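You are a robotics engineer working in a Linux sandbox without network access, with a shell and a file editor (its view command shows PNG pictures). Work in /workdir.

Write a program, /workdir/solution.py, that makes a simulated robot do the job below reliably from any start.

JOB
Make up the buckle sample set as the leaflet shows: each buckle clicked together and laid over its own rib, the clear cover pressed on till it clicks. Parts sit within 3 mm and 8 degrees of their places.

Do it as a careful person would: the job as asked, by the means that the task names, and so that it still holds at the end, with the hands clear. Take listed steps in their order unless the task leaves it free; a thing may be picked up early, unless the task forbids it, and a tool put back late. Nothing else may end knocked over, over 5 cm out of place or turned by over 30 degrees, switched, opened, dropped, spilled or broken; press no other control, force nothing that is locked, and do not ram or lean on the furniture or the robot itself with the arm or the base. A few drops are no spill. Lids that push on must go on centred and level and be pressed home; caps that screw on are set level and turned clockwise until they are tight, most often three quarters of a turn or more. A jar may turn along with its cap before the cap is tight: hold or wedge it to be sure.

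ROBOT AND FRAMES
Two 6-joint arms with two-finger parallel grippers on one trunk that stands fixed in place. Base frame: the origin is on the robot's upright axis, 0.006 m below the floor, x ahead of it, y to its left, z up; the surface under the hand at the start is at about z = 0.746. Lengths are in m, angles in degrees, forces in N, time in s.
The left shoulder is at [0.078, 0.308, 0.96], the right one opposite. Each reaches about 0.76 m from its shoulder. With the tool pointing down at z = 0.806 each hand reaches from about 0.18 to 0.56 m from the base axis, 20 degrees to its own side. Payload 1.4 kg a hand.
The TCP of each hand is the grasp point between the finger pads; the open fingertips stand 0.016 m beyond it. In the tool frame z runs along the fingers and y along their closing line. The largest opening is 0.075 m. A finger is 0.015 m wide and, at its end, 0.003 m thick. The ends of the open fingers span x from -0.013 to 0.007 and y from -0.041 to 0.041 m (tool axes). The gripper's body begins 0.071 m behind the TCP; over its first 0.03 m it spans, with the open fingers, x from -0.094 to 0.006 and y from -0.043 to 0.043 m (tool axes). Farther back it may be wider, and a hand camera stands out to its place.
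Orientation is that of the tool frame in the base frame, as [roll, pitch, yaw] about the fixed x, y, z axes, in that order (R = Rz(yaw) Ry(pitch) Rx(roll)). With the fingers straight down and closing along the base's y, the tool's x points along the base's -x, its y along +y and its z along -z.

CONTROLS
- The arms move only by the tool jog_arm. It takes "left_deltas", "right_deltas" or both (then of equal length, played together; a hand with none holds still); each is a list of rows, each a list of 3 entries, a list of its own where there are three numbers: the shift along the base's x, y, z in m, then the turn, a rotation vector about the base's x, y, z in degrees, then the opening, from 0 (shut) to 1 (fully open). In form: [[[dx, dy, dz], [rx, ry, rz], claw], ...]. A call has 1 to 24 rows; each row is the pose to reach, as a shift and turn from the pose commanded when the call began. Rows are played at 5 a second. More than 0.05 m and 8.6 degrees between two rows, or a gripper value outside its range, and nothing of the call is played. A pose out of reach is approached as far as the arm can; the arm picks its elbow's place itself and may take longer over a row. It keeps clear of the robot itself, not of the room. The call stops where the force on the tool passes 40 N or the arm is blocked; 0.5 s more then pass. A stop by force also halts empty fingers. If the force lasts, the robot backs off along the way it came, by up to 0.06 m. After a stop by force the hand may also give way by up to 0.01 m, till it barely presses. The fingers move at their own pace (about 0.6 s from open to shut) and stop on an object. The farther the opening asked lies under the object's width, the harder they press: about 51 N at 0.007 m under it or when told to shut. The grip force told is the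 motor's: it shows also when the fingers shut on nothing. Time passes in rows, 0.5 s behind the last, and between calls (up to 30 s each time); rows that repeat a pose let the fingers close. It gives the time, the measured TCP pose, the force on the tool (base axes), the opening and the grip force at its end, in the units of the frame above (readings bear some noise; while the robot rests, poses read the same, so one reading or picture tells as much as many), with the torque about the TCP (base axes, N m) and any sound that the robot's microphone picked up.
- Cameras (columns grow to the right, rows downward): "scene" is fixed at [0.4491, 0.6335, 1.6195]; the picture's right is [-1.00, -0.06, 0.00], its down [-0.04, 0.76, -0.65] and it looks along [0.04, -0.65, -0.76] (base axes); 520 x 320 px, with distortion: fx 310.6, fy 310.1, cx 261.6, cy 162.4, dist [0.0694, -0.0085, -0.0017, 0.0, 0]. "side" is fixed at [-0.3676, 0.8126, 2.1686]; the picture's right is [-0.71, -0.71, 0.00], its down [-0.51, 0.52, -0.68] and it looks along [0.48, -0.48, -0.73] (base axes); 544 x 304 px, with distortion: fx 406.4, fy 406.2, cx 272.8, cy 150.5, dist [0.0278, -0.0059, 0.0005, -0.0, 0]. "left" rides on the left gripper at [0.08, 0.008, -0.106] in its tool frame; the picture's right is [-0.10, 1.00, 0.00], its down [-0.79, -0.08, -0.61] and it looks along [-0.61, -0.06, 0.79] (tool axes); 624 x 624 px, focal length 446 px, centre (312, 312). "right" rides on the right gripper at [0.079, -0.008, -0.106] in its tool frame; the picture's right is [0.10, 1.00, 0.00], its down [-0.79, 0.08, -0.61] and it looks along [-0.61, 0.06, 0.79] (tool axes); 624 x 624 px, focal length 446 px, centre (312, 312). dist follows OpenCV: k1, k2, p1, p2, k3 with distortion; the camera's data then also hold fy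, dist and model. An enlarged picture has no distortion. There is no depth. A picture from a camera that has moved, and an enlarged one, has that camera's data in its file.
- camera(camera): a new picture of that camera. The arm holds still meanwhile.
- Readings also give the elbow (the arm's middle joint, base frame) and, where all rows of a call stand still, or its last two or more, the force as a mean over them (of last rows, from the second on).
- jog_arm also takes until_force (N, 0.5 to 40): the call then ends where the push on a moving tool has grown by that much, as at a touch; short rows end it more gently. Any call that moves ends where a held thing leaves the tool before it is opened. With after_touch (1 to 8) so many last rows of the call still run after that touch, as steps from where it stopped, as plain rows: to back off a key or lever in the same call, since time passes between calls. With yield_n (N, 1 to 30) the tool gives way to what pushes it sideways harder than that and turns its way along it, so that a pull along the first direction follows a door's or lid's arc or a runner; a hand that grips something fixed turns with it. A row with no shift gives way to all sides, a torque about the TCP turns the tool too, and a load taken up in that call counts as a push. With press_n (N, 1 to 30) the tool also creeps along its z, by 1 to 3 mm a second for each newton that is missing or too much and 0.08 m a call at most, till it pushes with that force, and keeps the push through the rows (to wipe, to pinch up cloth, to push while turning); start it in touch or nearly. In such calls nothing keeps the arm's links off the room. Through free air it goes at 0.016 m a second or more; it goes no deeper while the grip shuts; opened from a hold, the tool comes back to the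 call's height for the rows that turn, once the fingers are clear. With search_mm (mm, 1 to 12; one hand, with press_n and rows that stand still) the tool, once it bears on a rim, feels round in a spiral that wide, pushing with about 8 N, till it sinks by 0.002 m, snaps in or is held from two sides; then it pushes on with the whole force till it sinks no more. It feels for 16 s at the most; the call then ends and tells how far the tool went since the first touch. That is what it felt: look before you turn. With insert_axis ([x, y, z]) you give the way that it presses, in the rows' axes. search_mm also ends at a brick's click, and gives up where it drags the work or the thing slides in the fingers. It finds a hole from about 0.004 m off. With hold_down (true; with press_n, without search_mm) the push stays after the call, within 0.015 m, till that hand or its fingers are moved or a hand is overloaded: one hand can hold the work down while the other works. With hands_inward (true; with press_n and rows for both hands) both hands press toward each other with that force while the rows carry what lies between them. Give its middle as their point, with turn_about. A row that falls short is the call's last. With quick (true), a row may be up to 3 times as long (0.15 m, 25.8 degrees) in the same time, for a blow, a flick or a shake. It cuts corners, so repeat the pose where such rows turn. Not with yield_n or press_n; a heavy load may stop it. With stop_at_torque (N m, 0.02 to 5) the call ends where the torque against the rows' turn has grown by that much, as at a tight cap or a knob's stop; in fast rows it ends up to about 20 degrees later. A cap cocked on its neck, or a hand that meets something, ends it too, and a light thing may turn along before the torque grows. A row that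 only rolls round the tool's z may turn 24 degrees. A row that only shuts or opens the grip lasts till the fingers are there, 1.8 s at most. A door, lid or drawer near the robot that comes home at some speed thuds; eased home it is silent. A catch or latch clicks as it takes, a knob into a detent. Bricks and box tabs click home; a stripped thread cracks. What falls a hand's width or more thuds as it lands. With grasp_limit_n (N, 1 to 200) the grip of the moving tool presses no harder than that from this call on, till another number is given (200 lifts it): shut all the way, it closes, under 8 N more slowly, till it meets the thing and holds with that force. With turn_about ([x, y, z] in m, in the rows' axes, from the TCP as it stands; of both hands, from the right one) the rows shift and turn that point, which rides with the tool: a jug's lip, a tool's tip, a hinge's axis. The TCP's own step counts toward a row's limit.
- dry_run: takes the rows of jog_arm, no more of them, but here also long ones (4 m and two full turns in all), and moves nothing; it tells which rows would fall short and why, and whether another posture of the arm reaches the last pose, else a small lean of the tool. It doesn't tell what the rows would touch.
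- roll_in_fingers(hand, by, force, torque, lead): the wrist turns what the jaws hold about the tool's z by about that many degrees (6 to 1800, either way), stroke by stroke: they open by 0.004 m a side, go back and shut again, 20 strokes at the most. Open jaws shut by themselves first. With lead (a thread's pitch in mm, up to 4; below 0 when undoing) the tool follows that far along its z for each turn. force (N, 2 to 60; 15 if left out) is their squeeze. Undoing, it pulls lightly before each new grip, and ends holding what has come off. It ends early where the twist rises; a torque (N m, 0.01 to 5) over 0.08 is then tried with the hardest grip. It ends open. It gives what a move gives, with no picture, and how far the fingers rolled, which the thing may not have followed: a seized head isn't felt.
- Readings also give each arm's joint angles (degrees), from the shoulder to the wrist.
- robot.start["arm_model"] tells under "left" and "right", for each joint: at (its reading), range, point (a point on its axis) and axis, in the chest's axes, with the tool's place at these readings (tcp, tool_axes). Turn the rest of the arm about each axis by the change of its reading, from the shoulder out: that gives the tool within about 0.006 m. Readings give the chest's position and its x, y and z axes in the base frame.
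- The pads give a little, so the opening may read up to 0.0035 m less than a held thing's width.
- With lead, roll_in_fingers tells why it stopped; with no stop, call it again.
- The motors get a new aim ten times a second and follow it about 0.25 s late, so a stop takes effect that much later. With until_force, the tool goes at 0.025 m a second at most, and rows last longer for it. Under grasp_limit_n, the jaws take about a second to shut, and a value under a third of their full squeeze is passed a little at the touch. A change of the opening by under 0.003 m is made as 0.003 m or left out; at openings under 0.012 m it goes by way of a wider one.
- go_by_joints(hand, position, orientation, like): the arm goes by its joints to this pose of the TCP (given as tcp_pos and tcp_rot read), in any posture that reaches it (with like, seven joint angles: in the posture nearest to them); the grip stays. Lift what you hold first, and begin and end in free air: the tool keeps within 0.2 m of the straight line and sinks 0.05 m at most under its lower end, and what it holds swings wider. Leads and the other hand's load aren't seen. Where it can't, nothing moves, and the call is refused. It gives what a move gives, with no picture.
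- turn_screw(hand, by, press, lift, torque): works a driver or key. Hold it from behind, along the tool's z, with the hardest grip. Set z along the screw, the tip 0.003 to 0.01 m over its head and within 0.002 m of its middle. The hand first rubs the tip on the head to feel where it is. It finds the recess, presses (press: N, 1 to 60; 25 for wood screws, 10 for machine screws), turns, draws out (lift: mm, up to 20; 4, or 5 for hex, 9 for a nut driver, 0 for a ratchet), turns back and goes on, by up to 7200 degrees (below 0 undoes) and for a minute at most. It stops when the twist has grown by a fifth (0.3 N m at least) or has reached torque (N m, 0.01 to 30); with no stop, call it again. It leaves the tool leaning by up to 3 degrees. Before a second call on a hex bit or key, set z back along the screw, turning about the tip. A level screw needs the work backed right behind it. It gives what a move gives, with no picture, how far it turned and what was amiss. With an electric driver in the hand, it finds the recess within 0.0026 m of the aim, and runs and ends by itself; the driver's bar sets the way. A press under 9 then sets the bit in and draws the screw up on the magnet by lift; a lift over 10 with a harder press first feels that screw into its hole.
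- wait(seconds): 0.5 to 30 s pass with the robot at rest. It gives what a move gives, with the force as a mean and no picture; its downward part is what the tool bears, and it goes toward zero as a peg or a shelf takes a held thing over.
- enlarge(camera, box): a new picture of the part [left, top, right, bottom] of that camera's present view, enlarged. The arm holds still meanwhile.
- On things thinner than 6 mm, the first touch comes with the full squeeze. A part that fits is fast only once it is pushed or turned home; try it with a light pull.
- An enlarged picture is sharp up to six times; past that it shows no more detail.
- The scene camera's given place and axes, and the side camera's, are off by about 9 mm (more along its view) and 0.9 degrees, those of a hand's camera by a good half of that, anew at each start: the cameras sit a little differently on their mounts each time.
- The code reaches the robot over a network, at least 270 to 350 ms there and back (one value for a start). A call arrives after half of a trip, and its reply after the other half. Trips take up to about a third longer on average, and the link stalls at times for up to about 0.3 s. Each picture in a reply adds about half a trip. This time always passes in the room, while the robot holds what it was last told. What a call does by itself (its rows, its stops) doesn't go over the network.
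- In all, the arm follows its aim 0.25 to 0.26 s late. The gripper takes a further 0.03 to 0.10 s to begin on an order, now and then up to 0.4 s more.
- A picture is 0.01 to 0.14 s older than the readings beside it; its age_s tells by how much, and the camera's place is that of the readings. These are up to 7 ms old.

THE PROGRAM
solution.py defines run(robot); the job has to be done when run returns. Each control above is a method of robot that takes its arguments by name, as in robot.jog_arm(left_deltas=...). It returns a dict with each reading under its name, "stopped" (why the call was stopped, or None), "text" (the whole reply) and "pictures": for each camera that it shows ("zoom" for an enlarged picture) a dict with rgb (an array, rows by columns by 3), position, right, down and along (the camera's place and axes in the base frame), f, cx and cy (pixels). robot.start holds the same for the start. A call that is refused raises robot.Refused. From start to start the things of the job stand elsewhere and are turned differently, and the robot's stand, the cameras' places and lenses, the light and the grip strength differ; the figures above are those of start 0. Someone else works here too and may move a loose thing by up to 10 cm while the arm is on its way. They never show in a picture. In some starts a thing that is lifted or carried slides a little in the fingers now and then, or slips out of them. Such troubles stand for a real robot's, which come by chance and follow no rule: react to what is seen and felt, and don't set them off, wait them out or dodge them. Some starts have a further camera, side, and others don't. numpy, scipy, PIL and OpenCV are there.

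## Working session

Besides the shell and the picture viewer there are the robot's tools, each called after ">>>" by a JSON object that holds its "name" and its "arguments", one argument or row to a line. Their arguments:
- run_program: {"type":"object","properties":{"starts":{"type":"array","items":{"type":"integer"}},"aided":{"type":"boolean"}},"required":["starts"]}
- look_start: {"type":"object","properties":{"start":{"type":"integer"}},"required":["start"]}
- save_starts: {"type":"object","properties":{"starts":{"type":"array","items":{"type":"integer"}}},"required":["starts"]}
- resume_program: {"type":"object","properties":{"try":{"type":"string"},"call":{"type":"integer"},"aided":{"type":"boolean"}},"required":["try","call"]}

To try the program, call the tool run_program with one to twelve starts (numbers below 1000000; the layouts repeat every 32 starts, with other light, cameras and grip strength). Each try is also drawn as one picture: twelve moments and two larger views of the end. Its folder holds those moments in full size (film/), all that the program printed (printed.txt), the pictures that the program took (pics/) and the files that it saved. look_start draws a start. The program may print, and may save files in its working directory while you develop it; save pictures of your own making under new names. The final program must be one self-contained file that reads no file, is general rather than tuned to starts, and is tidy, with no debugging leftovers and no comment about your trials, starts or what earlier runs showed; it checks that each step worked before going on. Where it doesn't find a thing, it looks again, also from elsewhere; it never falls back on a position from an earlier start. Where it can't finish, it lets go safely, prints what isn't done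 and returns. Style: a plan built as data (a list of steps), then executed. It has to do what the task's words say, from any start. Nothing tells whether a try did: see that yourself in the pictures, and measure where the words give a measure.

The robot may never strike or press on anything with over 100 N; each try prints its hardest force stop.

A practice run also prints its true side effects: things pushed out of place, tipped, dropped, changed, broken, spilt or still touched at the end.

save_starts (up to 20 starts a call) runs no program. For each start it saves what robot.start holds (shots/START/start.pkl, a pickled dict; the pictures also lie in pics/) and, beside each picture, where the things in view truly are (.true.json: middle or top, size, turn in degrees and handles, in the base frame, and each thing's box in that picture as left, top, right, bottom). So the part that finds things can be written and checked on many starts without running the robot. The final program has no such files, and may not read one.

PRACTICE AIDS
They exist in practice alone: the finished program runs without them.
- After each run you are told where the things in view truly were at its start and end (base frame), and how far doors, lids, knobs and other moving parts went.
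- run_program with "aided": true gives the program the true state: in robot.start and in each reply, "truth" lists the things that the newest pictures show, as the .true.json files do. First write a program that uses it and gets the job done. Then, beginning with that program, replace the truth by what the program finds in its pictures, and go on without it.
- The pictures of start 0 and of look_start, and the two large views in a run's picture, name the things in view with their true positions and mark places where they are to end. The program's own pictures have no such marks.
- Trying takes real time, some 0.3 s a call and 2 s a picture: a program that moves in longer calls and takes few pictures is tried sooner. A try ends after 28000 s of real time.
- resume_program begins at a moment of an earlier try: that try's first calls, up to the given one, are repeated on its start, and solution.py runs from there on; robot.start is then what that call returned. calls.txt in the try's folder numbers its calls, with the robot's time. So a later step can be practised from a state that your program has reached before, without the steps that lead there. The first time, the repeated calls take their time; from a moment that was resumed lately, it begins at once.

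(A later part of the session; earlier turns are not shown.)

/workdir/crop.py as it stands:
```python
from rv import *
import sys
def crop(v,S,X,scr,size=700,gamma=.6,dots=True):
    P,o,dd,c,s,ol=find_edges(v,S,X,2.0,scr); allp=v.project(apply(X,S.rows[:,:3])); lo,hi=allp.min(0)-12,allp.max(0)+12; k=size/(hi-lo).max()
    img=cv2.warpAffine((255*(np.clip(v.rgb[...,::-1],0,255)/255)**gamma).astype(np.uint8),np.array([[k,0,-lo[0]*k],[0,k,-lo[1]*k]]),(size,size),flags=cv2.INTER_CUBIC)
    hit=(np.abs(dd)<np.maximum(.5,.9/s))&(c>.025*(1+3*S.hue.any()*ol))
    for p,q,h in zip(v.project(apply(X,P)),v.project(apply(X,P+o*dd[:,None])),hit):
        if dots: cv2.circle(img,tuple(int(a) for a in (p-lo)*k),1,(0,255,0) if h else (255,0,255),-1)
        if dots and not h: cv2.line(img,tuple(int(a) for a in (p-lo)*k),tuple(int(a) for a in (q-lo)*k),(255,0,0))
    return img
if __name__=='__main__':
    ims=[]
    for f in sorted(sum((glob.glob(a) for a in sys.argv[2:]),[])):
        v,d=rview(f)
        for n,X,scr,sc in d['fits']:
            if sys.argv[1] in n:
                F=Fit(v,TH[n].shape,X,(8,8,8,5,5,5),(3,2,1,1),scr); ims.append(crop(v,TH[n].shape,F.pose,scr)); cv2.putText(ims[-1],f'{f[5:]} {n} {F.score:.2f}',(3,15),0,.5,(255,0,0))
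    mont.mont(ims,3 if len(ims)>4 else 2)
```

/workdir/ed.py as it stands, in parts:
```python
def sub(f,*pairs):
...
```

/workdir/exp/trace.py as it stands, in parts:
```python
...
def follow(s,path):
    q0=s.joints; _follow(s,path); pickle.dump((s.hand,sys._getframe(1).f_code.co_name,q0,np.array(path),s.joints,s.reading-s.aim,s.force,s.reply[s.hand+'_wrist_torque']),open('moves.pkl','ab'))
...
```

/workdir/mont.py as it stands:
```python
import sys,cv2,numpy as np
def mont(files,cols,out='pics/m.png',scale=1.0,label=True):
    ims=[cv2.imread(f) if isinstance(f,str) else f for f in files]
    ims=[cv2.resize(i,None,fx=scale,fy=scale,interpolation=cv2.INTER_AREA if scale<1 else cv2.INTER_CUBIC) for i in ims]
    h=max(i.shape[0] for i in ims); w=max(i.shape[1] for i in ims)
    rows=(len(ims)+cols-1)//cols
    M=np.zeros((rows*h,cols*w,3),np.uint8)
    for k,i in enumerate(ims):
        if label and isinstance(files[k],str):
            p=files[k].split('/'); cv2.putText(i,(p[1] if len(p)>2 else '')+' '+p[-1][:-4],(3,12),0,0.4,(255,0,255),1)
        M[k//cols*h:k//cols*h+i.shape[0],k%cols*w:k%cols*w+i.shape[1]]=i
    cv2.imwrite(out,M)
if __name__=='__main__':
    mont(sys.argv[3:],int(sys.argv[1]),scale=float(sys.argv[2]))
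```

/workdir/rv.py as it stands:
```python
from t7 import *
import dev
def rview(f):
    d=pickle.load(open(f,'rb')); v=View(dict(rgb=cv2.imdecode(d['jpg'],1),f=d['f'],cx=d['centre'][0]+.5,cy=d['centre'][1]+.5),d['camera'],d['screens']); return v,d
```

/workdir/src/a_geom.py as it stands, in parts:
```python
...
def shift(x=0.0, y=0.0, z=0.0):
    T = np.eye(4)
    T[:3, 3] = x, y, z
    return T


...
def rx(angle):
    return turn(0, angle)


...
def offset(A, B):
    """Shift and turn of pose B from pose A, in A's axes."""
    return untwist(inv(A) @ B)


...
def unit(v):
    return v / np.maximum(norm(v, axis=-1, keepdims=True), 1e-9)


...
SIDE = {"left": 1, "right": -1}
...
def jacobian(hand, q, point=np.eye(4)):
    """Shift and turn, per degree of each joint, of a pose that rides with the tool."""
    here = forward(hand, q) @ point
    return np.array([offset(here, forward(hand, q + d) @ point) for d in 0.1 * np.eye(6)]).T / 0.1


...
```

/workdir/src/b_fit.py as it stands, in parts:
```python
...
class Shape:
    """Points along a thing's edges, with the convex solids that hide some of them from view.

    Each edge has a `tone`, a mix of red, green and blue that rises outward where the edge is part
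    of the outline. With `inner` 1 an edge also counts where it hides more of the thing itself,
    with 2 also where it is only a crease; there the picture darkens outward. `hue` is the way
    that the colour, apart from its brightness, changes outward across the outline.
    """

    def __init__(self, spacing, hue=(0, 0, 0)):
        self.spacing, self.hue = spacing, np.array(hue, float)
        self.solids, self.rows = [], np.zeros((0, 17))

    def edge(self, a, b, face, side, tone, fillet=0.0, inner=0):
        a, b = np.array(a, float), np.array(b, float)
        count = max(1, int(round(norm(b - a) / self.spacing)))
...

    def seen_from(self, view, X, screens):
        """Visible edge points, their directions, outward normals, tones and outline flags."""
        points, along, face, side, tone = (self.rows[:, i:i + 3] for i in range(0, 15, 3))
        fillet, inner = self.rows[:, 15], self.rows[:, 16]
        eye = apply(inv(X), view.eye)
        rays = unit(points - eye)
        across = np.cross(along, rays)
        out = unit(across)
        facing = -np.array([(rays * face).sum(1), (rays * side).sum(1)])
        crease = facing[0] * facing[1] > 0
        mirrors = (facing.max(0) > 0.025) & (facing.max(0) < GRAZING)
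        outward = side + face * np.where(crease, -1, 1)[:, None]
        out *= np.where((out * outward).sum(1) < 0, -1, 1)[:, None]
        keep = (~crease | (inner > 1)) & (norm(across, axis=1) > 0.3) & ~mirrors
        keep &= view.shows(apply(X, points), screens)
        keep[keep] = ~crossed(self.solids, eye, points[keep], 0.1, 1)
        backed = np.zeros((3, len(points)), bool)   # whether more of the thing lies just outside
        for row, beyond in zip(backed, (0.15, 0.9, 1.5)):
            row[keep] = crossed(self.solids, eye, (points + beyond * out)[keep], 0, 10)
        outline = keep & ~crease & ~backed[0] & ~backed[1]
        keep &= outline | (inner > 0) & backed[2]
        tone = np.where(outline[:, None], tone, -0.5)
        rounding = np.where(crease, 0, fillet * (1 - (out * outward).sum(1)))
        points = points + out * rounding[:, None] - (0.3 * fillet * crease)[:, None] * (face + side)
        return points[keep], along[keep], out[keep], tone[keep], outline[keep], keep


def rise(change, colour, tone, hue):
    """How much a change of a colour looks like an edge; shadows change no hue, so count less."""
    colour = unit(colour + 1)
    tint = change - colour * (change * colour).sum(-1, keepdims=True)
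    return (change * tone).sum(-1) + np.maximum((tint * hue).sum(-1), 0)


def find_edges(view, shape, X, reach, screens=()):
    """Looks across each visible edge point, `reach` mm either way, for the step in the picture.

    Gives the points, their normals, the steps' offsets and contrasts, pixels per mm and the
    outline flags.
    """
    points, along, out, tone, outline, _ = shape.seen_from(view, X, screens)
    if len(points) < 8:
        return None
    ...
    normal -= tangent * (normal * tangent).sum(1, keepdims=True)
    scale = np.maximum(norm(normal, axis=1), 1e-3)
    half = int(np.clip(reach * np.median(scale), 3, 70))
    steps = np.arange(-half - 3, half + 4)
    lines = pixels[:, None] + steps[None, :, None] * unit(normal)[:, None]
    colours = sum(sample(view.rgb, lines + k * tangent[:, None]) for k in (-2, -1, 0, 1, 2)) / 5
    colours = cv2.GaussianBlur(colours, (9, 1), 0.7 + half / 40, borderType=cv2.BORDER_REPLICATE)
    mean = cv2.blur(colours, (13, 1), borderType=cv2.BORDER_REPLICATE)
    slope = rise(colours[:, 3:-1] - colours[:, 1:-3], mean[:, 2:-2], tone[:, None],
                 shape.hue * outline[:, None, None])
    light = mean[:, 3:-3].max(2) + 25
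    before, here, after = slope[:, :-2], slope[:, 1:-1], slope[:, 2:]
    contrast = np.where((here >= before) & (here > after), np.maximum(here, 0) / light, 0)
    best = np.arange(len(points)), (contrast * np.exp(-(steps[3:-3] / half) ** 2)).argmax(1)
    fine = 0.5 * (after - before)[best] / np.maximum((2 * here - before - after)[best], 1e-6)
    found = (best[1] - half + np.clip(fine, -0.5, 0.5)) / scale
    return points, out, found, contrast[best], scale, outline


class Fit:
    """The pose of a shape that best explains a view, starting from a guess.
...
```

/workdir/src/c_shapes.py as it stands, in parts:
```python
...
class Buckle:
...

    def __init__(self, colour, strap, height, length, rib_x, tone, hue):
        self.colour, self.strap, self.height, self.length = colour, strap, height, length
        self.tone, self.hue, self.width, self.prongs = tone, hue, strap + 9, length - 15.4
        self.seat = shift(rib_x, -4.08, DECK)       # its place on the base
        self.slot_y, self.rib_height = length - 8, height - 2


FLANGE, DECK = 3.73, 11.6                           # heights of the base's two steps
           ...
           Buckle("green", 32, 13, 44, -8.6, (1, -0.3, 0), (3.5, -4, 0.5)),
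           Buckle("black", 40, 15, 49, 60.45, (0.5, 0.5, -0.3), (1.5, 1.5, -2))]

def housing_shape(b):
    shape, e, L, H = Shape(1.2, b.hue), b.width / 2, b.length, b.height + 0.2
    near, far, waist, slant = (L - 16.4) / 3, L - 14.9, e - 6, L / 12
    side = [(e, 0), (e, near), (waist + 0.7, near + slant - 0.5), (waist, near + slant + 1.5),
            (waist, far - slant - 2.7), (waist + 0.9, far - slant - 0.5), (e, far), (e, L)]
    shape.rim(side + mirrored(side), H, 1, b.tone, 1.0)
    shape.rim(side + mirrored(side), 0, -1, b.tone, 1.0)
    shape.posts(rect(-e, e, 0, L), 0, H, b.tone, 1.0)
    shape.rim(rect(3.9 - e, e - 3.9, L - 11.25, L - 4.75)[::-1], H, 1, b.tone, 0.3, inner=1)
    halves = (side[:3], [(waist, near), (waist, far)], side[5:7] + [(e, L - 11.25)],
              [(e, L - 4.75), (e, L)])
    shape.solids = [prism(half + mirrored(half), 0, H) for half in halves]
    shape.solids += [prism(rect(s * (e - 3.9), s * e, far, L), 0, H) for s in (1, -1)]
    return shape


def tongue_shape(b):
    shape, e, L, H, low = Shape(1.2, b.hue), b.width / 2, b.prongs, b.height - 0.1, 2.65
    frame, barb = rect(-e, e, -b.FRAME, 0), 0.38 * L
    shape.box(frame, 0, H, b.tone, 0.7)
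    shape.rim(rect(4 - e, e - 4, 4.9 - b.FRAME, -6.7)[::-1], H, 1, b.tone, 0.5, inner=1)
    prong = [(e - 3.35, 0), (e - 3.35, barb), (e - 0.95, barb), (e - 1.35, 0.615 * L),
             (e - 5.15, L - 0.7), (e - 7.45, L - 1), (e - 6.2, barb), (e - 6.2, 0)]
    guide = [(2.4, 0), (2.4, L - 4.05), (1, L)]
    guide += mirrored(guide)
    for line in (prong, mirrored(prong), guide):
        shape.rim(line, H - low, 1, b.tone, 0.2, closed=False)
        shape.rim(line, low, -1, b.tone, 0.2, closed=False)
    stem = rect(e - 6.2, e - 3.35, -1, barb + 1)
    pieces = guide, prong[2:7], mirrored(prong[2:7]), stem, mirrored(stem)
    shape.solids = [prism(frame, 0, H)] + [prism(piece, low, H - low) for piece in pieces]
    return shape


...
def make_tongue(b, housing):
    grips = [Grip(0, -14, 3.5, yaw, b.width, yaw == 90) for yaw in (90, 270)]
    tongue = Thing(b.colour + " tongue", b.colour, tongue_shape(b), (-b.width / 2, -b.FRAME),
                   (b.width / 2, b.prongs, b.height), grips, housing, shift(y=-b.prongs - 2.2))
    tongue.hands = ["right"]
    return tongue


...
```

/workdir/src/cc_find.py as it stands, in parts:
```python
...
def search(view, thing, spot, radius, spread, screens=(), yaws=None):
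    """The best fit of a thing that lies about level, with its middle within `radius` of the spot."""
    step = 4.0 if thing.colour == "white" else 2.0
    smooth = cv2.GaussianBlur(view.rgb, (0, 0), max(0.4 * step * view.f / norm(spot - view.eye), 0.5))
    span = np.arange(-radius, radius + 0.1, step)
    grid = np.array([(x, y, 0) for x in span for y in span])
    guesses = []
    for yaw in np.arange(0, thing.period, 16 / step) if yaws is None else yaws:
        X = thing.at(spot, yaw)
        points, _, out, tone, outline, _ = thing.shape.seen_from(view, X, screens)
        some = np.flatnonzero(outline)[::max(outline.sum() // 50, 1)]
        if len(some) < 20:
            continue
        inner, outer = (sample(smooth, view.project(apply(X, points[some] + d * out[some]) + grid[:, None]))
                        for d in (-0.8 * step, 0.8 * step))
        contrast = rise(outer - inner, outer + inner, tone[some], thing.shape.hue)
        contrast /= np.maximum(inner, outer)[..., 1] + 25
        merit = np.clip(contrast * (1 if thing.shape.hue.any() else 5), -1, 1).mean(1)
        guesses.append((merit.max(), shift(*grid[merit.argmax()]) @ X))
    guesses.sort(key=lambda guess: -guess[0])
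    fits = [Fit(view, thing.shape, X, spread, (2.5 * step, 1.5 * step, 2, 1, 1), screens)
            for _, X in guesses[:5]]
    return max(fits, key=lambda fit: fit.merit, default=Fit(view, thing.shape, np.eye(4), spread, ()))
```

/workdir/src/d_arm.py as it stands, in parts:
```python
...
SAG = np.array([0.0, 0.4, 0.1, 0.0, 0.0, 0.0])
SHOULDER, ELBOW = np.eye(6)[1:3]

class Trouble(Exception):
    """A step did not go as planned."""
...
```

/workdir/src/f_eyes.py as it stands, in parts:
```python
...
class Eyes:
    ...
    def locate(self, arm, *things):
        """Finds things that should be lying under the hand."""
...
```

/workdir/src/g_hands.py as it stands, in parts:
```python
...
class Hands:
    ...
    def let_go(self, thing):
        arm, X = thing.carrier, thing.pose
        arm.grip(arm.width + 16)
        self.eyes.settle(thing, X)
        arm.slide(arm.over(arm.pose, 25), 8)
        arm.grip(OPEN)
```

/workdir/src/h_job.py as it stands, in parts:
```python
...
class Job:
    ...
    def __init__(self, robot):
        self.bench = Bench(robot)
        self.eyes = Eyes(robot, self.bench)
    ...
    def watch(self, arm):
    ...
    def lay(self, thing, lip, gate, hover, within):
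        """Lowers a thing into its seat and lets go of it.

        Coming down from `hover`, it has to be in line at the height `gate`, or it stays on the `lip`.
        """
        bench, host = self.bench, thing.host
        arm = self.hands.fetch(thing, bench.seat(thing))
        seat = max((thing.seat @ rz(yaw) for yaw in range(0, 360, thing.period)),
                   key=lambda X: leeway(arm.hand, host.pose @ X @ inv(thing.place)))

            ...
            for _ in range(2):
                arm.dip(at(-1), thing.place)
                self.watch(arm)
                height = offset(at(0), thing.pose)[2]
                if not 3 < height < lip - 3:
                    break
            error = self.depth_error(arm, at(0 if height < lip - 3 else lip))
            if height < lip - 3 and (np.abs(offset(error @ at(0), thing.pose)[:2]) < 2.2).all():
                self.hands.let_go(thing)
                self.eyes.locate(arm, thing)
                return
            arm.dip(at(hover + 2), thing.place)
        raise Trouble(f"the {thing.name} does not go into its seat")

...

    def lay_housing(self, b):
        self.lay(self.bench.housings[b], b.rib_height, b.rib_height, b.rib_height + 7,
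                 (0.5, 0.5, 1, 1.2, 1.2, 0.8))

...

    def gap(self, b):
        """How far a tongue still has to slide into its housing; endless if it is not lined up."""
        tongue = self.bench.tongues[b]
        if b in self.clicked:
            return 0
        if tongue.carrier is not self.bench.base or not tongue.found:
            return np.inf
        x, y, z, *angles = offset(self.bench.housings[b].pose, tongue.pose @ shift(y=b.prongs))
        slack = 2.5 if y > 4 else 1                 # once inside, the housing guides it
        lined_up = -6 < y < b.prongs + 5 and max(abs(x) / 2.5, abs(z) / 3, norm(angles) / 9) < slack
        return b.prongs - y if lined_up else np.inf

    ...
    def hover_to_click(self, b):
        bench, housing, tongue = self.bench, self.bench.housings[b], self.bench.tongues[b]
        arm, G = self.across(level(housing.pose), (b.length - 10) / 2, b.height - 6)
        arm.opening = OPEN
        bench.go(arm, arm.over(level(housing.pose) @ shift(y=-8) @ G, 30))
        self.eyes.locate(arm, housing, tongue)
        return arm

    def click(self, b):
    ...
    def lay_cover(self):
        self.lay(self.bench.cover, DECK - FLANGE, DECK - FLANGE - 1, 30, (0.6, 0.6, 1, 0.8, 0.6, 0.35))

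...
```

>>> {"name": "resume_program", "arguments": {
  "try": "025_start12",
  "call": 242
}}

```text
start 12: the program ran to its end; ended at 784 s after 102 calls; force stops 0; side effects: buckle large plug is still touched; picture: runs/028_start12/film.png
truly, at the start (base frame, m): grey sample base middle [0.474, -0.076, 0.745], turned 150.0 degrees; red buckle housing middle [0.409, 0.083, 0.739], turned -79.0 degrees; green buckle housing middle [0.499, 0.235, 0.739], turned -138.0 degrees; black buckle housing middle [0.634, 0.263, 0.74], turned -98.0 degrees; red buckle tongue middle [0.459, -0.33, 0.739], turned -110.0 degrees; green buckle tongue middle [0.525, -0.239, 0.739], turned -105.0 degrees; black buckle tongue middle [0.487, -0.447, 0.74], turned -109.0 degrees; clear sample cover middle [0.681, 0.04, 0.756], turned -95.0 degrees
truly, at the end (base frame, m): grey sample base middle [0.359, 0.018, 0.745], turned -127.0 degrees; red buckle housing middle [0.413, 0.063, 0.751], turned -128.0 degrees; green buckle housing middle [0.379, 0.014, 0.751], turned -128.0 degrees; black buckle housing middle [0.338, -0.043, 0.752], turned -127.0 degrees; red buckle tongue middle [0.397, 0.076, 0.751], turned -128.0 degrees; green buckle tongue middle [0.362, 0.027, 0.751], turned -128.0 degrees; black buckle tongue middle [0.292, 0.006, 0.773], turned -125.0 degrees; clear sample cover middle [0.681, 0.04, 0.756], turned -95.0 degrees
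.55] B [ 356.     8.2    1.6 -129.1    0. ]
[308  708] PITCH -3.5 0
[310  711]   watch v095 black tongue:0.99/140 base:1.00/163 seat[-13.92  -0.72  22.81  -2.8    3.41   0.41] B [ 356.4    7.8    1.3 -129.2    0.1]
[312  715]   watch v096 black tongue:0.99/139 base:1.00/164 seat[-13.85   0.37  22.98  -2.97   3.38   0.37] B [ 356.2    7.9    1.2 -129.1    0.1]
[314  719]   watch v097 black tongue:0.99/170 base:1.00/80 seat[-1.13 -1.31  0.35 -3.6  -0.32  0.23] B [ 355.5    7.3    0.8 -129.1    0. ]
[315  723] push 10 [0.3 1.5 0.3]
[316  723]   watch v098 black tongue:0.99/152 base:0.98/84 seat[-1.    4.85  0.35 -3.62 -0.13 -0.8 ] B [ 356.3    7.2    0.9 -129.2    0. ]
[317  727] push -12 [ 0.  -1.4 -1. ]
[318  727]   watch v099 black tongue:1.00/183 base:0.99/76 seat[-1.25 -7.27  0.28 -3.63 -0.17  1.08] B [ 356.     7.7    1.3 -129.1    0. ]
[319  731] PITCH 0 1.5
[321  734]   watch v100 black tongue:1.00/138 base:0.99/157 seat[-11.12  -1.9   21.51   0.02   4.81  -0.28] B [ 356.6    7.9    1.8 -129.2    0. ]
[325  742]   watch v101 black tongue:1.00/138 base:1.00/162 seat[-12.3   -0.49  21.42   0.5    5.03  -0.29] B [ 356.6    8.1    1.8 -129.2    0.1]
[327  746]   watch v102 black tongue:0.95/164 base:1.00/83 seat[-0.73 -1.73  0.9   0.19  1.55 -0.28] B [ 356.     7.5    0.9 -129.2    0.1]
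[328  750] push 10 [-0.6  0.1  1.2]
[329  750]   watch v103 black tongue:0.97/144 base:1.00/85 seat[-0.54  4.93  1.03  0.16  1.57 -1.33] B [ 356.8    7.1    1.3 -129.3    0. ]
[330  754] push -12 [1.1 0.5 0. ]
[331  754]   watch v104 black tongue:0.99/175 base:1.00/80 seat[-0.77 -6.33  0.85  0.08  1.61  0.37] B [ 356.1    7.9    1.6 -129.1    0. ]
[332  758] PITCH 3.5 0
[334  761]   watch v105 black tongue:1.00/129 base:1.00/161 seat[-13.6   -2.54  22.26   3.35   3.52  -0.31] B [ 356.7    7.8    1.6 -129.1    0. ]
[337  767]   watch v106 black tongue:1.00/114 base:1.00/164 seat[-13.1   -0.21  22.14   3.64   3.49   0.34] B [ 356.4    8.     1.6 -129.1    0.1]
[339  772]   watch v107 black tongue:0.94/161 base:1.00/82 seat[-0.8  -1.15  0.38  3.43 -0.09  0.46] B [ 355.9    7.5    1.4 -129.     0. ]
[340  776] push 10 [-0.1  0.1  1.8]
[341  776]   watch v108 black tongue:0.95/147 base:1.00/83 seat[-0.63  2.9   0.25  3.08 -0.03 -0.39] B [ 357.2    6.7    1.7 -129.2    0. ]
[342  779] push -12 [-0.5  0.  -0.8]
[343  779]   watch v109 black tongue:0.98/176 base:1.00/80 seat[-0.91 -7.47  0.51  2.93  0.12  1.29] B [ 356.1    8.1    1.8 -129.1    0. ]
[344  784] END real 326 cpu 23
```

```bash
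cd /workdir && grep -E -A1 -B1 "PITCH|push|Trouble|Error" runs/028_start12/printed.txt | cut -c1-200
```

```text
[249  581]   take width 48.0 49
[249  581] PITCH 0 0
[252  590]   watch v070 black tongue:1.00/141 base:1.00/165 seat[-14.07  -2.16  22.97  -0.74   3.89  -0.39] B [ 357.     7.4    1.5 -129.3    0. ]
--
[257  600]   watch v072 black tongue:0.95/163 base:1.00/81 seat[-0.29 -1.05  0.24 -0.02 -0.36 -0.42] B [ 355.7    7.4    1.2 -129.     0. ]
[258  604] push 10 [-0.3 -0.5  1.2]
[259  604]   watch v073 black tongue:0.90/144 base:1.00/87 seat[-0.03  4.82  1.72 -0.17 -0.48 -1.26] B [ 356.2    6.9    1.2 -129.2    0. ]
[260  608] push -12 [ 0.9  0.3 -0.5]
[261  608]   watch v074 black tongue:0.96/173 base:1.00/79 seat[-0.37 -5.48  0.81 -0.31 -0.35  0.31] B [ 356.     7.9    1.4 -129.1    0.1]
[262  612] PITCH -1 0
[264  615]   watch v075 black tongue:1.00/139 base:1.00/155 seat[-11.58  -1.27  20.74  -0.26   3.23   0.4 ] B [ 356.6    7.6    1.4 -129.3    0.1]
--
[268  623]   watch v077 black tongue:0.95/166 base:1.00/81 seat[ 0.13 -1.29  0.25 -0.77 -0.18  0.06] B [ 355.8    7.7    1.1 -129.1    0. ]
[269  627] push 10 [-0.3 -1.  -0.7]
[270  627]   watch v078 black tongue:0.89/144 base:1.00/83 seat[ 0.36  4.74  1.94 -0.82 -0.23 -0.98] B [ 356.1    7.3    1.3 -129.2    0. ]
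[271  631] push -12 [ 0.1 -0.4 -0.4]
[272  631]   watch v079 black tongue:0.99/174 base:1.00/76 seat[ 0.14 -5.21  0.4  -0.89 -0.19  0.69] B [ 355.8    7.8    1.6 -129.1    0. ]
[273  635] PITCH 1 0
[275  638]   watch v080 black tongue:1.00/138 base:1.00/151 seat[-10.98  -0.98  20.38   1.06   3.56  -0.26] B [ 356.4    7.8    1.6 -129.2    0. ]
--
[279  646]   watch v082 black tongue:0.95/165 base:1.00/81 seat[ 0.09 -1.62  0.4   1.    0.31 -0.25] B [ 355.6    7.7    1.1 -129.     0. ]
[280  650] push 10 [-0.3 -0.2  0.5]
[281  650]   watch v083 black tongue:0.98/144 base:1.00/85 seat[ 0.2   4.42  0.59  0.88  0.4  -1.25] B [ 356.8    6.7    1.5 -129.3    0. ]
[282  654] push -12 [ 0.1 -0.4 -0.5]
[283  654]   watch v084 black tongue:0.94/175 base:1.00/79 seat[-0.   -5.84  0.5   0.82  0.42  0.38] B [ 356.2    7.8    1.4 -129.2    0.1]
[284  658] PITCH -2 0
[286  661]   watch v085 black tongue:1.00/139 base:1.00/156 seat[-11.54  -0.84  22.07  -1.4    3.26   0.25] B [ 356.8    7.7    1.2 -129.3    0.2]
--
[290  669]   watch v087 black tongue:0.98/167 base:0.99/79 seat[-0.63 -1.39  0.21 -2.13  0.01 -0.04] B [ 355.6    7.5    1.1 -129.1    0. ]
[291  673] push 10 [ 0.9  0.9 -0.3]
[292  673]   watch v088 black tongue:0.86/149 base:1.00/81 seat[ -0.37  -4.61   9.3  -20.45   0.83  -0.43] B [ 356.1    7.4    1.5 -129.1    0.1]
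[293  677] push -12 [ 0.1 -0.5 -1.1]
[294  677]   watch v089 black tongue:0.99/179 base:1.00/79 seat[-0.74 -6.07  0.44 -2.62  0.24  0.72] B [ 355.7    7.7    1.2 -129.1    0. ]
[295  682] PITCH 2 0
[297  684]   watch v090 black tongue:1.00/138 base:1.00/147 seat[-10.77  -3.42  20.49   2.06   3.28  -0.22] B [ 356.7    8.     1.7 -129.2    0. ]
--
[303  696]   watch v092 black tongue:0.94/162 base:1.00/80 seat[-0.48 -1.84  0.45  2.26  0.15 -0.12] B [ 355.7    7.5    1.3 -129.1    0. ]
[304  700] push 10 [ 0.1 -0.2  1.9]
[305  700]   watch v093 black tongue:0.96/147 base:1.00/84 seat[-0.35  3.36  0.42  2.02  0.21 -1.18] B [ 356.7    7.     1.5 -129.2    0.1]
[306  704] push -12 [ 0.   0.7 -0.6]
[307  704]   watch v094 black tongue:0.97/175 base:1.00/78 seat[-0.58 -7.43  0.43  1.93  0.32  0.55] B [ 356.     8.2    1.6 -129.1    0. ]
[308  708] PITCH -3.5 0
[310  711]   watch v095 black tongue:0.99/140 base:1.00/163 seat[-13.92  -0.72  22.81  -2.8    3.41   0.41] B [ 356.4    7.8    1.3 -129.2    0.1]
--
[314  719]   watch v097 black tongue:0.99/170 base:1.00/80 seat[-1.13 -1.31  0.35 -3.6  -0.32  0.23] B [ 355.5    7.3    0.8 -129.1    0. ]
[315  723] push 10 [0.3 1.5 0.3]
[316  723]   watch v098 black tongue:0.99/152 base:0.98/84 seat[-1.    4.85  0.35 -3.62 -0.13 -0.8 ] B [ 356.3    7.2    0.9 -129.2    0. ]
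[317  727] push -12 [ 0.  -1.4 -1. ]
[318  727]   watch v099 black tongue:1.00/183 base:0.99/76 seat[-1.25 -7.27  0.28 -3.63 -0.17  1.08] B [ 356.     7.7    1.3 -129.1    0. ]
[319  731] PITCH 0 1.5
[321  734]   watch v100 black tongue:1.00/138 base:0.99/157 seat[-11.12  -1.9   21.51   0.02   4.81  -0.28] B [ 356.6    7.9    1.8 -129.2    0. ]
--
[327  746]   watch v102 black tongue:0.95/164 base:1.00/83 seat[-0.73 -1.73  0.9   0.19  1.55 -0.28] B [ 356.     7.5    0.9 -129.2    0.1]
[328  750] push 10 [-0.6  0.1  1.2]
[329  750]   watch v103 black tongue:0.97/144 base:1.00/85 seat[-0.54  4.93  1.03  0.16  1.57 -1.33] B [ 356.8    7.1    1.3 -129.3    0. ]
[330  754] push -12 [1.1 0.5 0. ]
[331  754]   watch v104 black tongue:0.99/175 base:1.00/80 seat[-0.77 -6.33  0.85  0.08  1.61  0.37] B [ 356.1    7.9    1.6 -129.1    0. ]
[332  758] PITCH 3.5 0
[334  761]   watch v105 black tongue:1.00/129 base:1.00/161 seat[-13.6   -2.54  22.26   3.35   3.52  -0.31] B [ 356.7    7.8    1.6 -129.1    0. ]
--
[339  772]   watch v107 black tongue:0.94/161 base:1.00/82 seat[-0.8  -1.15  0.38  3.43 -0.09  0.46] B [ 355.9    7.5    1.4 -129.     0. ]
[340  776] push 10 [-0.1  0.1  1.8]
[341  776]   watch v108 black tongue:0.95/147 base:1.00/83 seat[-0.63  2.9   0.25  3.08 -0.03 -0.39] B [ 357.2    6.7    1.7 -129.2    0. ]
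[342  779] push -12 [-0.5  0.  -0.8]
[343  779]   watch v109 black tongue:0.98/176 base:1.00/80 seat[-0.91 -7.47  0.51  2.93  0.12  1.29] B [ 356.1    8.1    1.8 -129.1    0. ]
```

```bash
cd /workdir && cat > t20.py <<'E'
from crop import *
ims=[]
for f in sys.argv[1:]:
    v,d=rview(f); st=d['state']
    for n,X,scr,sc in d['fits']:
        if st['things'][n][1] in SIDE:
            X0=st['things'][n][0]; F=Fit(v,TH[n].shape,X0,(2,2,2,1,1,1),(1.5,1,1),scr); print(F.score,Fit(v,TH[n].shape,X0,(2,)*6,(),scr).score,offset(X0,F.pose))
            ims+=[crop(v,TH[n].shape,X0,scr),crop(v,TH[n].shape,F.pose,scr)]
mont.mont(ims,2)
E
python3 t20.py runs/028_start12/v088.pkl runs/028_start12/v073.pkl
```

```text
0.6 0.7152777777777778 [ 0.07 -0.92 -0.05  0.01 -0.19  0.25]
0.8493150684931506 0.6971830985915493 [ 0.1  -1.64  1.48 -0.05 -0.22  0.31]
```

View /workdir/pics/m.png

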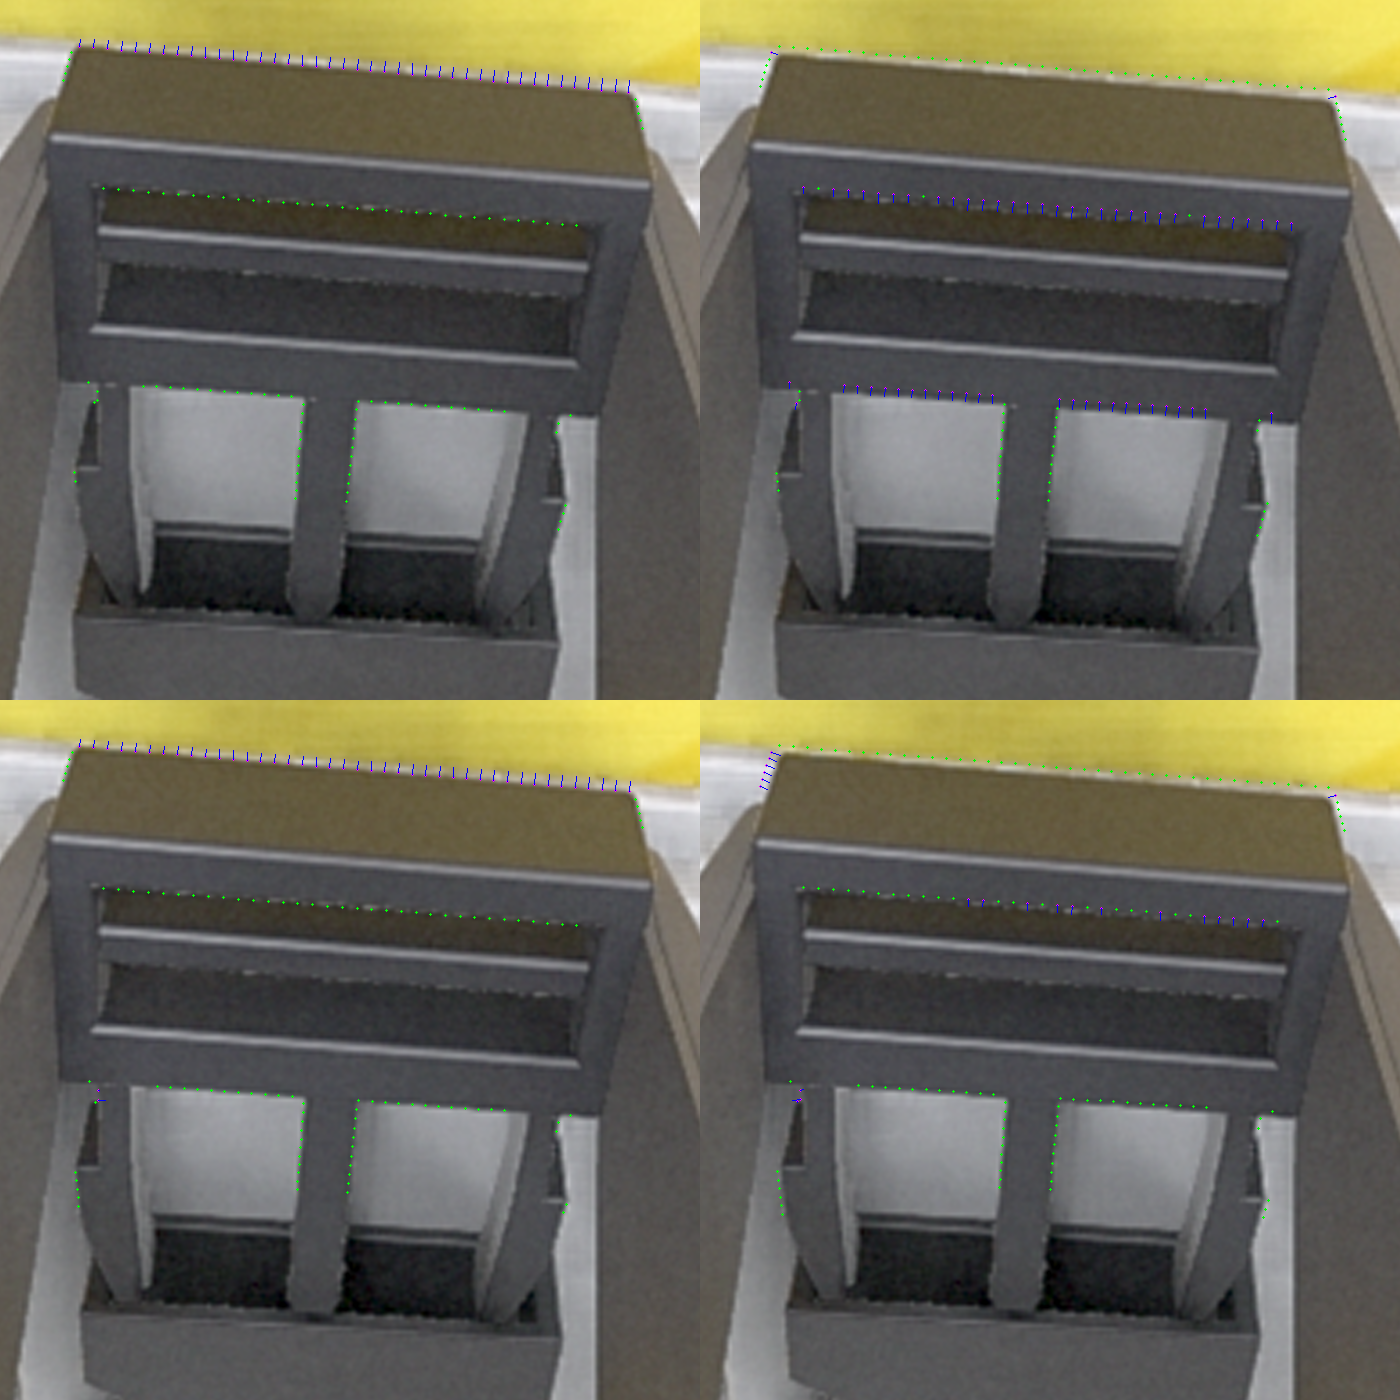

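```bash
cd /workdir; python3 - <<'E'
from ed import sub
sub('src/b_fit.py',
("def rise(","def find_edges"),"",
"""    that the colour, apart from its brightness, changes outward across the outline.
""","""    that the colour, apart from its brightness, changes outward across the outline; it is heeded
    only where the picture has less blue than `palest`.
""",
"""    def __init__(self, spacing, hue=(0, 0, 0)):
        self.spacing, self.hue = spacing, np.array(hue, float)
""","""    def __init__(self, spacing, hue=(0, 0, 0), palest=300):
        self.spacing, self.hue, self.palest = spacing, np.array(hue, float), palest
""",
"""    def seen_from(""",'''    def rise(self, change, colour, tone, outline=True):
        """How much a change of a colour looks like an edge; shadows change no hue, so count less."""
        grey = unit(colour + 1)
        tint = change - grey * (change * grey).sum(-1, keepdims=True)
        heed = outline * np.clip((self.palest - colour[..., 2]) / 40, 0, 1)
        return (change * tone).sum(-1) + heed * np.maximum(tint @ self.hue, 0)

    def seen_from(''',
"""    slope = rise(colours[:, 3:-1] - colours[:, 1:-3], mean[:, 2:-2], tone[:, None],
                 shape.hue * outline[:, None, None])
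""","""    slope = shape.rise(colours[:, 3:-1] - colours[:, 1:-3], mean[:, 2:-2], tone[:, None], outline[:, None])
""")
sub('src/cc_find.py',"rise(outer - inner, outer + inner, tone[some], thing.shape.hue)","thing.shape.rise(outer - inner, (outer + inner) / 2, tone[some])")
sub('src/c_shapes.py',"rib_x, tone, hue):","rib_x, tone, *hue):","(0.5, 0.5, -0.3), (1.5, 1.5, -2))","(0.5, 0.5, -0.1), (1.5, 1.5, -2), 115)",
"shape, e, L, H = Shape(1.2, b.hue)","shape, e, L, H = Shape(1.2, *b.hue)","low = Shape(1.2, b.hue)","low = Shape(1.2, *b.hue)",
"shift(y=-b.prongs - 2.2)","shift(y=-b.prongs - 3.5) @ rx(-1.5)")
sub('src/h_job.py',
'''Lowers a thing into its seat and lets go of it.''','''Lowers a thing into its seat, and tells which arm holds it there.''',
"""                self.hands.let_go(thing)
                self.eyes.locate(arm, thing)
                return
""","""                return arm
""",
("    def lay_housing","    def gap("),'''    def leave(self, arm, thing):
        self.hands.let_go(thing)
        self.eyes.locate(arm, thing)

    def lay_housing(self, b):
        housing, lip = self.bench.housings[b], b.rib_height
        self.leave(self.lay(housing, lip, lip, lip + 7, (0.5, 0.5, 1, 1.2, 1.2, 0.8)), housing)

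    def lay_tongue(self, b):
        """Sets a tongue before its housing and, by the first joint alone, swings its tips in."""
        tongue = self.bench.tongues[b]
        arm = self.lay(tongue, b.height - 2.5, 0, b.height + 4, (0.8, 1.2, 1, 1, 0.8, 1.2))
        for _ in range(4):
            depth = offset(tongue.host.pose, tongue.pose)[1] + b.prongs
            if depth > 4:
                return self.leave(arm, tongue)
            swing = (12 - depth) / jacobian(arm.hand, arm.joints, tongue.place)[1, 0]
            arm.follow(np.linspace(arm.joints, arm.joints + swing * SWIVEL, 8)[1:])
            self.watch(arm)
        raise Trouble(f"the {tongue.name} does not enter its housing")

''',
"""        self.lay(self.bench.cover, DECK - FLANGE, DECK - FLANGE - 1, 30, (0.6, 0.6, 1, 0.8, 0.6, 0.35))""",
"""        cover, lip = self.bench.cover, DECK - FLANGE
        self.leave(self.lay(cover, lip, lip - 1, 30, (0.6, 0.6, 1, 0.8, 0.6, 0.35)), cover)""")
sub('src/d_arm.py',"SHOULDER, ELBOW = np.eye(6)[1:3]","SWIVEL, SHOULDER, ELBOW = np.eye(6)[:3]")
E
python3 t20.py runs/028_start12/v088.pkl runs/028_start12/v073.pkl;  python3 t18.py 'black' 'runs/025_start12/v0[4-7]*.pkl' 'runs/025_start7/v0[4589]*.pkl' | head -40; cat t13.py | head -30; echo 'STOP_AFTER="click the black"; MOST_FAILURES=1' > exp/o.py; ./mk.sh exp/state.py exp/o.py exp/trace.py
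```

```text
0.7222222222222222 0.7222222222222222 [ 0.01 -0.29  0.29  0.04  0.    0.  ]
0.9178082191780822 0.6971830985915493 [ 0.03 -1.55  1.51 -0.02 -0.09  0.09]
025_start12/v041.pkl black housing z -3.7 [-0.7 -0.6] s1.00/201
025_start12/v042.pkl black housing z -0.5 [-0.  -0.5] s1.00/144
025_start12/v043.pkl black housing HELD [-0.   0.6 -0.7] [-0.6  0.2 -0.1] s1.00/179
025_start12/v044.pkl black housing HELD [-0.   0.6 -0.7] [-0.6  0.1 -0.1] s1.00/179
025_start12/v045.pkl black housing HELD [-0.   0.6 -0.7] [-0.6  0.1 -0.1] s0.81/179
025_start12/v068.pkl black tongue z -1.0 [ 0.7 -0.8] s0.99/275
025_start12/v069.pkl black tongue HELD [ 0.   0.3 -0.8] [-0.1 -0.3 -0.2] s0.98/144
025_start12/v070.pkl black tongue HELD [0.2 1.3 0.3] [17.1  0.1  0.1] s0.81/118
025_start12/v071.pkl black tongue HELD [ 0.2  1.9 -0.2] [17.9  0.1  0.1] s0.80/119
025_start12/v072.pkl black tongue HELD [ 0.2  2.1 -0.4] [18.1  0.1  0.1] s0.79/123
025_start12/v073.pkl black tongue HELD [ 0.1  2.2 -0.4] [18.3  0.4  0.2] s0.79/121
025_start12/v074.pkl black tongue HELD [ 0.2  1.8 -0. ] [17.8  0.3  0.2] s0.81/121
025_start12/v075.pkl black tongue HELD [-0.   0.6 -1.1] [-0.1 -0.2 -0.1] s1.00/188
025_start12/v076.pkl black tongue HELD [0.2 1.6 0.1] [17.6  0.5  0.3] s0.80/113
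025_start12/v077.pkl black tongue HELD [ 0.2  1.8 -0.1] [17.8  0.4  0.2] s0.78/115
025_start12/v078.pkl black tongue HELD [ 0.2  3.  -1.1] [19.4  0.2  0.1] s0.78/116
025_start12/v079.pkl black tongue HELD [ 0.2  2.  -0.2] [18.1  0.1  0.1] s0.78/115
025_start7/v049.pkl black housing z -4.9 [-0.8 -1. ] s0.99/139
025_start7/v050.pkl black housing HELD [-0.1 -1.7 -4.7] [-1.5  0.2  1.1] s0.99/183
025_start7/v051.pkl black housing HELD [-0.  -1.7 -4.7] [-1.5  0.1  1. ] s0.99/183
025_start7/v052.pkl black housing HELD [ 0.  -1.7 -4.7] [-1.4  0.1  0.9] s0.99/183
025_start7/v053.pkl black housing z 0.6 [ 0.  -0.2] s1.00/209
025_start7/v054.pkl black housing HELD [ 0.  -0.4 -2.4] [-2.  -0.2  0.5] s1.00/181
025_start7/v055.pkl black housing HELD [ 0.  -0.4 -2.4] [-2.  -0.1  0.5] s0.99/181
025_start7/v056.pkl black housing HELD [ 0.  -0.4 -2.4] [-2.  -0.1  0.5] s0.81/181
025_start7/v088.pkl black tongue z -0.0 [-0.  -0.5] s0.94/264
025_start7/v089.pkl black tongue HELD [ 0.   1.  -2.5] [-3.4 -0.6 -0.5] s0.90/133
025_start7/v090.pkl black tongue HELD [ 0.   1.2 -2.8] [-3.6 -0.1 -0.2] s1.00/106
025_start7/v091.pkl black tongue HELD [ 1.5 -3.4  2.4] [-5.8  0.7  1.1] s0.84/135
025_start7/v092.pkl black tongue HELD [0.9 8.2 1.1] [-15.1   0.6   0.7] s0.92/95
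025_start7/v093.pkl black tongue HELD [2.6 7.9 1.9] [-14.    1.7   1.8] s0.85/102
025_start7/v094.pkl black tongue HELD [ 1.  21.6 -7.9] [0.1 1.2 1. ] s0.84/102
025_start7/v095.pkl black tongue HELD [2.7 7.7 2.3] [-13.9   1.5   1.6] s0.85/99
025_start7/v096.pkl black tongue HELD [2.6 8.  1.8] [-14.2   2.    2. ] s0.85/101
025_start7/v097.pkl black tongue HELD [0.1 8.5 0.6] [-16.3   0.5   0.6] s0.97/87
025_start7/v098.pkl black tongue HELD [0.7 8.  1.6] [-14.9   0.3   0.4] s0.91/94
025_start7/v099.pkl black tongue HELD [0.3 8.3 0.9] [-15.8   0.2   0.4] s0.98/87
from rv import *
for f in sorted(glob.glob('runs/023*/v0[234]*.pkl')):
    v,d=rview(f)
    if v.f>500: continue
    for n,X,scr,sc in d['fits']:
        if n=='base' or n not in TH: continue
        S=TH[n].shape; out=''
        for hue in (4,0):
            S.hue=hue; F=Fit(v,S,X,(10,10,8,3,3,10),(1,1,1),scr); out+=f'  hue{hue} z {F.pose[2,3]-d["state"]["z"]:5.1f} sc {F.score:.2f}'
        print(f[9:],f'{n:14s}',d['state']['things'][n][1],out,np.sqrt(np.diag(F.cov))[:3])
```

>>> {"name": "resume_program", "arguments": {
  "try": "025_start12",
  "call": 242
}}

```text
start 12: the program ran to its end; ended at 711 s after 60 calls; force stops 0; side effects: none; picture: runs/029_start12/film.png
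truly, at the start (base frame, m): grey sample base middle [0.474, -0.076, 0.745], turned 150.0 degrees; red buckle housing middle [0.409, 0.083, 0.739], turned -79.0 degrees; green buckle housing middle [0.499, 0.235, 0.739], turned -138.0 degrees; black buckle housing middle [0.634, 0.263, 0.74], turned -98.0 degrees; red buckle tongue middle [0.459, -0.33, 0.739], turned -110.0 degrees; green buckle tongue middle [0.525, -0.239, 0.739], turned -105.0 degrees; black buckle tongue middle [0.487, -0.447, 0.74], turned -109.0 degrees; clear sample cover middle [0.681, 0.04, 0.756], turned -95.0 degrees
truly, at the end (base frame, m): grey sample base middle [0.363, 0.015, 0.745], turned -126.0 degrees; red buckle housing middle [0.416, 0.063, 0.751], turned -126.0 degrees; green buckle housing middle [0.382, 0.012, 0.751], turned -126.0 degrees; black buckle housing middle [0.344, -0.046, 0.752], turned -126.0 degrees; red buckle tongue middle [0.399, 0.075, 0.751], turned -126.0 degrees; green buckle tongue middle [0.365, 0.025, 0.751], turned -126.0 degrees; black buckle tongue middle [0.326, -0.033, 0.752], turned -126.0 degrees; clear sample cover middle [0.681, 0.04, 0.756], turned -95.0 degrees
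 2.25  -1.15]
[282  655]     cover [679.7  27.2   2.3  85.    0.9]
[282  655] STEP lay the black housing over its rib cpu 16
[282  655]   choose black housing ('left', 'yaw', 90, 'x', 0, 'tilt', 8, 73.0, None)
[285  666]   locate l v085 base:0.83/46 black housing:0.62/107 seat[   0.79   58.5   -11.47   -0.46    0.33 -179.75]
[285  666]   take width 74.9 49
[285  666]   choose black housing ('right', 'yaw', 90, 'x', 0, 'tilt', 0, 73.0, None)
[291  684]     search v087 black housing [298. -36. 734.] 0.53 81
[291  684]     search v087 black tongue [298. -36. 734.] 0.33 328
[292  684]     search v088 black housing [374. -60. 734.] 0.28 149
[292  684]     search v088 black tongue [374. -60. 734.] 0.3 253
[293  684]     search v089 black housing [158.  12. 734.] 1.0 16
[293  684]     search v089 black tongue [158.  12. 734.] 1.0 13
[294  684]     search v090 black housing [ 354. -100.  734.] 0.33 155
[294  684]     search v090 black tongue [ 354. -100.  734.] 0.28 276
[295  684]     search v091 black housing [338. -20. 734.] 0.6 77
[295  684]     search v091 black tongue [338. -20. 734.] 0.35 257
[295  684]   spot v091 missing ['black housing']
[295  684]   locate r v091 black housing:0.60/77 black tongue:0.35/257 seat[   0.79   58.5   -11.47   -0.46    0.33 -179.75]
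[295  684]   take width 74.9 49
lay the black housing over its rib: the black housing is not where it was
[295  684] STEP let go safely cpu 25
[297  699] STEP find the parts cpu 25
[301  708]     search v093 black housing [150. 404. 734.] 0.33 175
[301  708]     search v093 black tongue [150. 404. 734.] 0.2 305
[302  708]     search v094 black housing [318. -68. 734.] 0.87 154
[302  708]     search v094 black tongue [318. -68. 734.] 0.35 254
[302  708]   spot v094 missing []
[302  708]     base [ 361.4    4.7    1.9 -127.2    0. ]
[302  708]     red housing seat[-0.67  0.66 -0.   -0.   -0.    0.2 ]
[302  708]     green housing seat[-1.06  0.58 -0.   -0.    0.   -0.01]
[302  708]     black housing seat[ 16.9    2.23 -12.82  -0.34  -2.4    0.68]
[302  708]     red tongue seat[-0.   27.59  0.72  1.5   0.    0.  ]
[302  708]     green tongue seat[ 0.   31.59  0.83  1.5  -0.   -0.  ]
[302  708]     black tongue seat[-16.65  33.19  14.37   1.84   2.41  -0.87]
[302  708]     cover [679.7  27.2   2.3  85.    0.9]
Not done: lay the black housing over its rib; line up the black tongue; push the black tongue in; click the black buckle shut; lay the cover on; press the cover home
[302  708] END real 150 cpu 28
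```

```bash
cd /workdir && cut -c1-200 runs/029_start12/printed.txt | head -40; python3 mont.py 3 0.8 runs/029_start12/v07[4-9].jpg
```

```text
[242    0] STEP line up the black tongue cpu 0
[242    0]   choose black tongue ('right', 'yaw', 90, 'x', 0, 'tilt', 0, 73.0, None)
[245  572]   locate r v068 black tongue:0.99/275 [ 469.8 -463.2   -0.5 -110.8    0.8]
[247  579]   land [-1.58  1.9  -1.6 ] [0.15 0.39 0.24] F [-1.1 -0.1  0.7]
[248  581]    grip 48.0
[249  581]   take width 48.0 49
[252  590]   watch v070 black tongue:1.00/137 base:0.99/164 seat[-14.19   2.09  22.88   0.32   3.82  -0.6 ] B [ 356.7    8.     1.5 -129.2    0.1]
[254  593]   watch v071 black tongue:1.00/135 base:1.00/160 seat[-13.26   1.3   22.97   0.26   3.5   -0.39] B [ 356.2    8.1    1.6 -129.2    0.1]
[256  598]   watch v072 black tongue:0.96/163 base:1.00/79 seat[-0.53  0.37  0.39 -0.21 -0.26 -0.51] B [ 355.6    7.7    0.9 -129.1    0. ]
[258  602]   watch v073 black tongue:1.00/131 base:0.99/112 seat[-0.37 10.58  0.82 -0.2  -0.17 -2.29] B [ 357.1    6.1    1.3 -129.3    0.1]
[262  609]   locate r v074 base:0.98/177 black tongue:1.00/196 seat[-1.59 10.8   0.27  1.48  0.03 -2.25]
[262  609] STEP push the black tongue in cpu 3
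[265  617]   locate r v075 base:0.91/204 black housing:0.77/176 black tongue:0.78/273 seat[-1.51  9.29  0.23  1.5   0.02 -1.89]
[267  626]   land [-3.09 -0.15 -2.4 ] [-0.37  0.26 -0.05] F [-0.6  0.3 -0.6]
[270  632]   locate r v076 base:0.93/379 black housing:0.79/150 black tongue:0.91/153 seat[-0.55 34.45  0.89  1.5  -0.   -0.17]
[270  632] STEP click the black buckle shut cpu 7
[273  636]     search v078 black housing [354. -60. 734.] 0.52 122
[273  636]     search v078 black tongue [354. -60. 734.] 0.29 318
[274  636]     search v079 black housing [382. -28. 734.] 0.5 100
[274  636]     search v079 black tongue [382. -28. 734.] 0.37 157
[275  636]     search v080 black housing [342.   4. 734.] 0.24 41
[275  636]     search v080 black tongue [342.   4. 734.] 0.26 203
[276  636]     search v081 black housing [310. -68. 734.] 0.15 106
[276  636]     search v081 black tongue [310. -68. 734.] 0.51 189
[276  636]   spot v081 missing ['black housing']
[276  636]   locate r v081 black housing:0.19/75 black tongue:0.51/189 seat[-0.55 34.45  0.89  1.5  -0.   -0.17]
click the black buckle shut: the black housing is not where it was
[276  636] STEP let go safely cpu 14
[278  650] STEP find the parts cpu 14
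[281  655]     search v083 black housing [150. 400. 734.] 0.29 174
[281  655]     search v083 black tongue [150. 400. 734.] 0.19 305
[282  655]     search v084 black housing [310. -64. 734.] 0.83 151
[282  655]     search v084 black tongue [310. -64. 734.] 0.43 305
[282  655]   spot v084 missing []
[282  655]     base [ 361.6    5.1    1.2 -127.3    0.5]
[282  655]     red housing seat[-0.67  0.66 -0.   -0.   -0.    0.2 ]
[282  655]     green housing seat[-1.06  0.58 -0.   -0.    0.   -0.01]
[282  655]     black housing seat[ 18.02   2.57 -12.07  -0.12  -2.24   0.96]
[282  655]     red tongue seat[-0.   27.59  0.72  1.5  -0.   -0.  ]
[282  655]     green tongue seat[ 0.   31.59  0.83  1.5  -0.   -0.  ]
```

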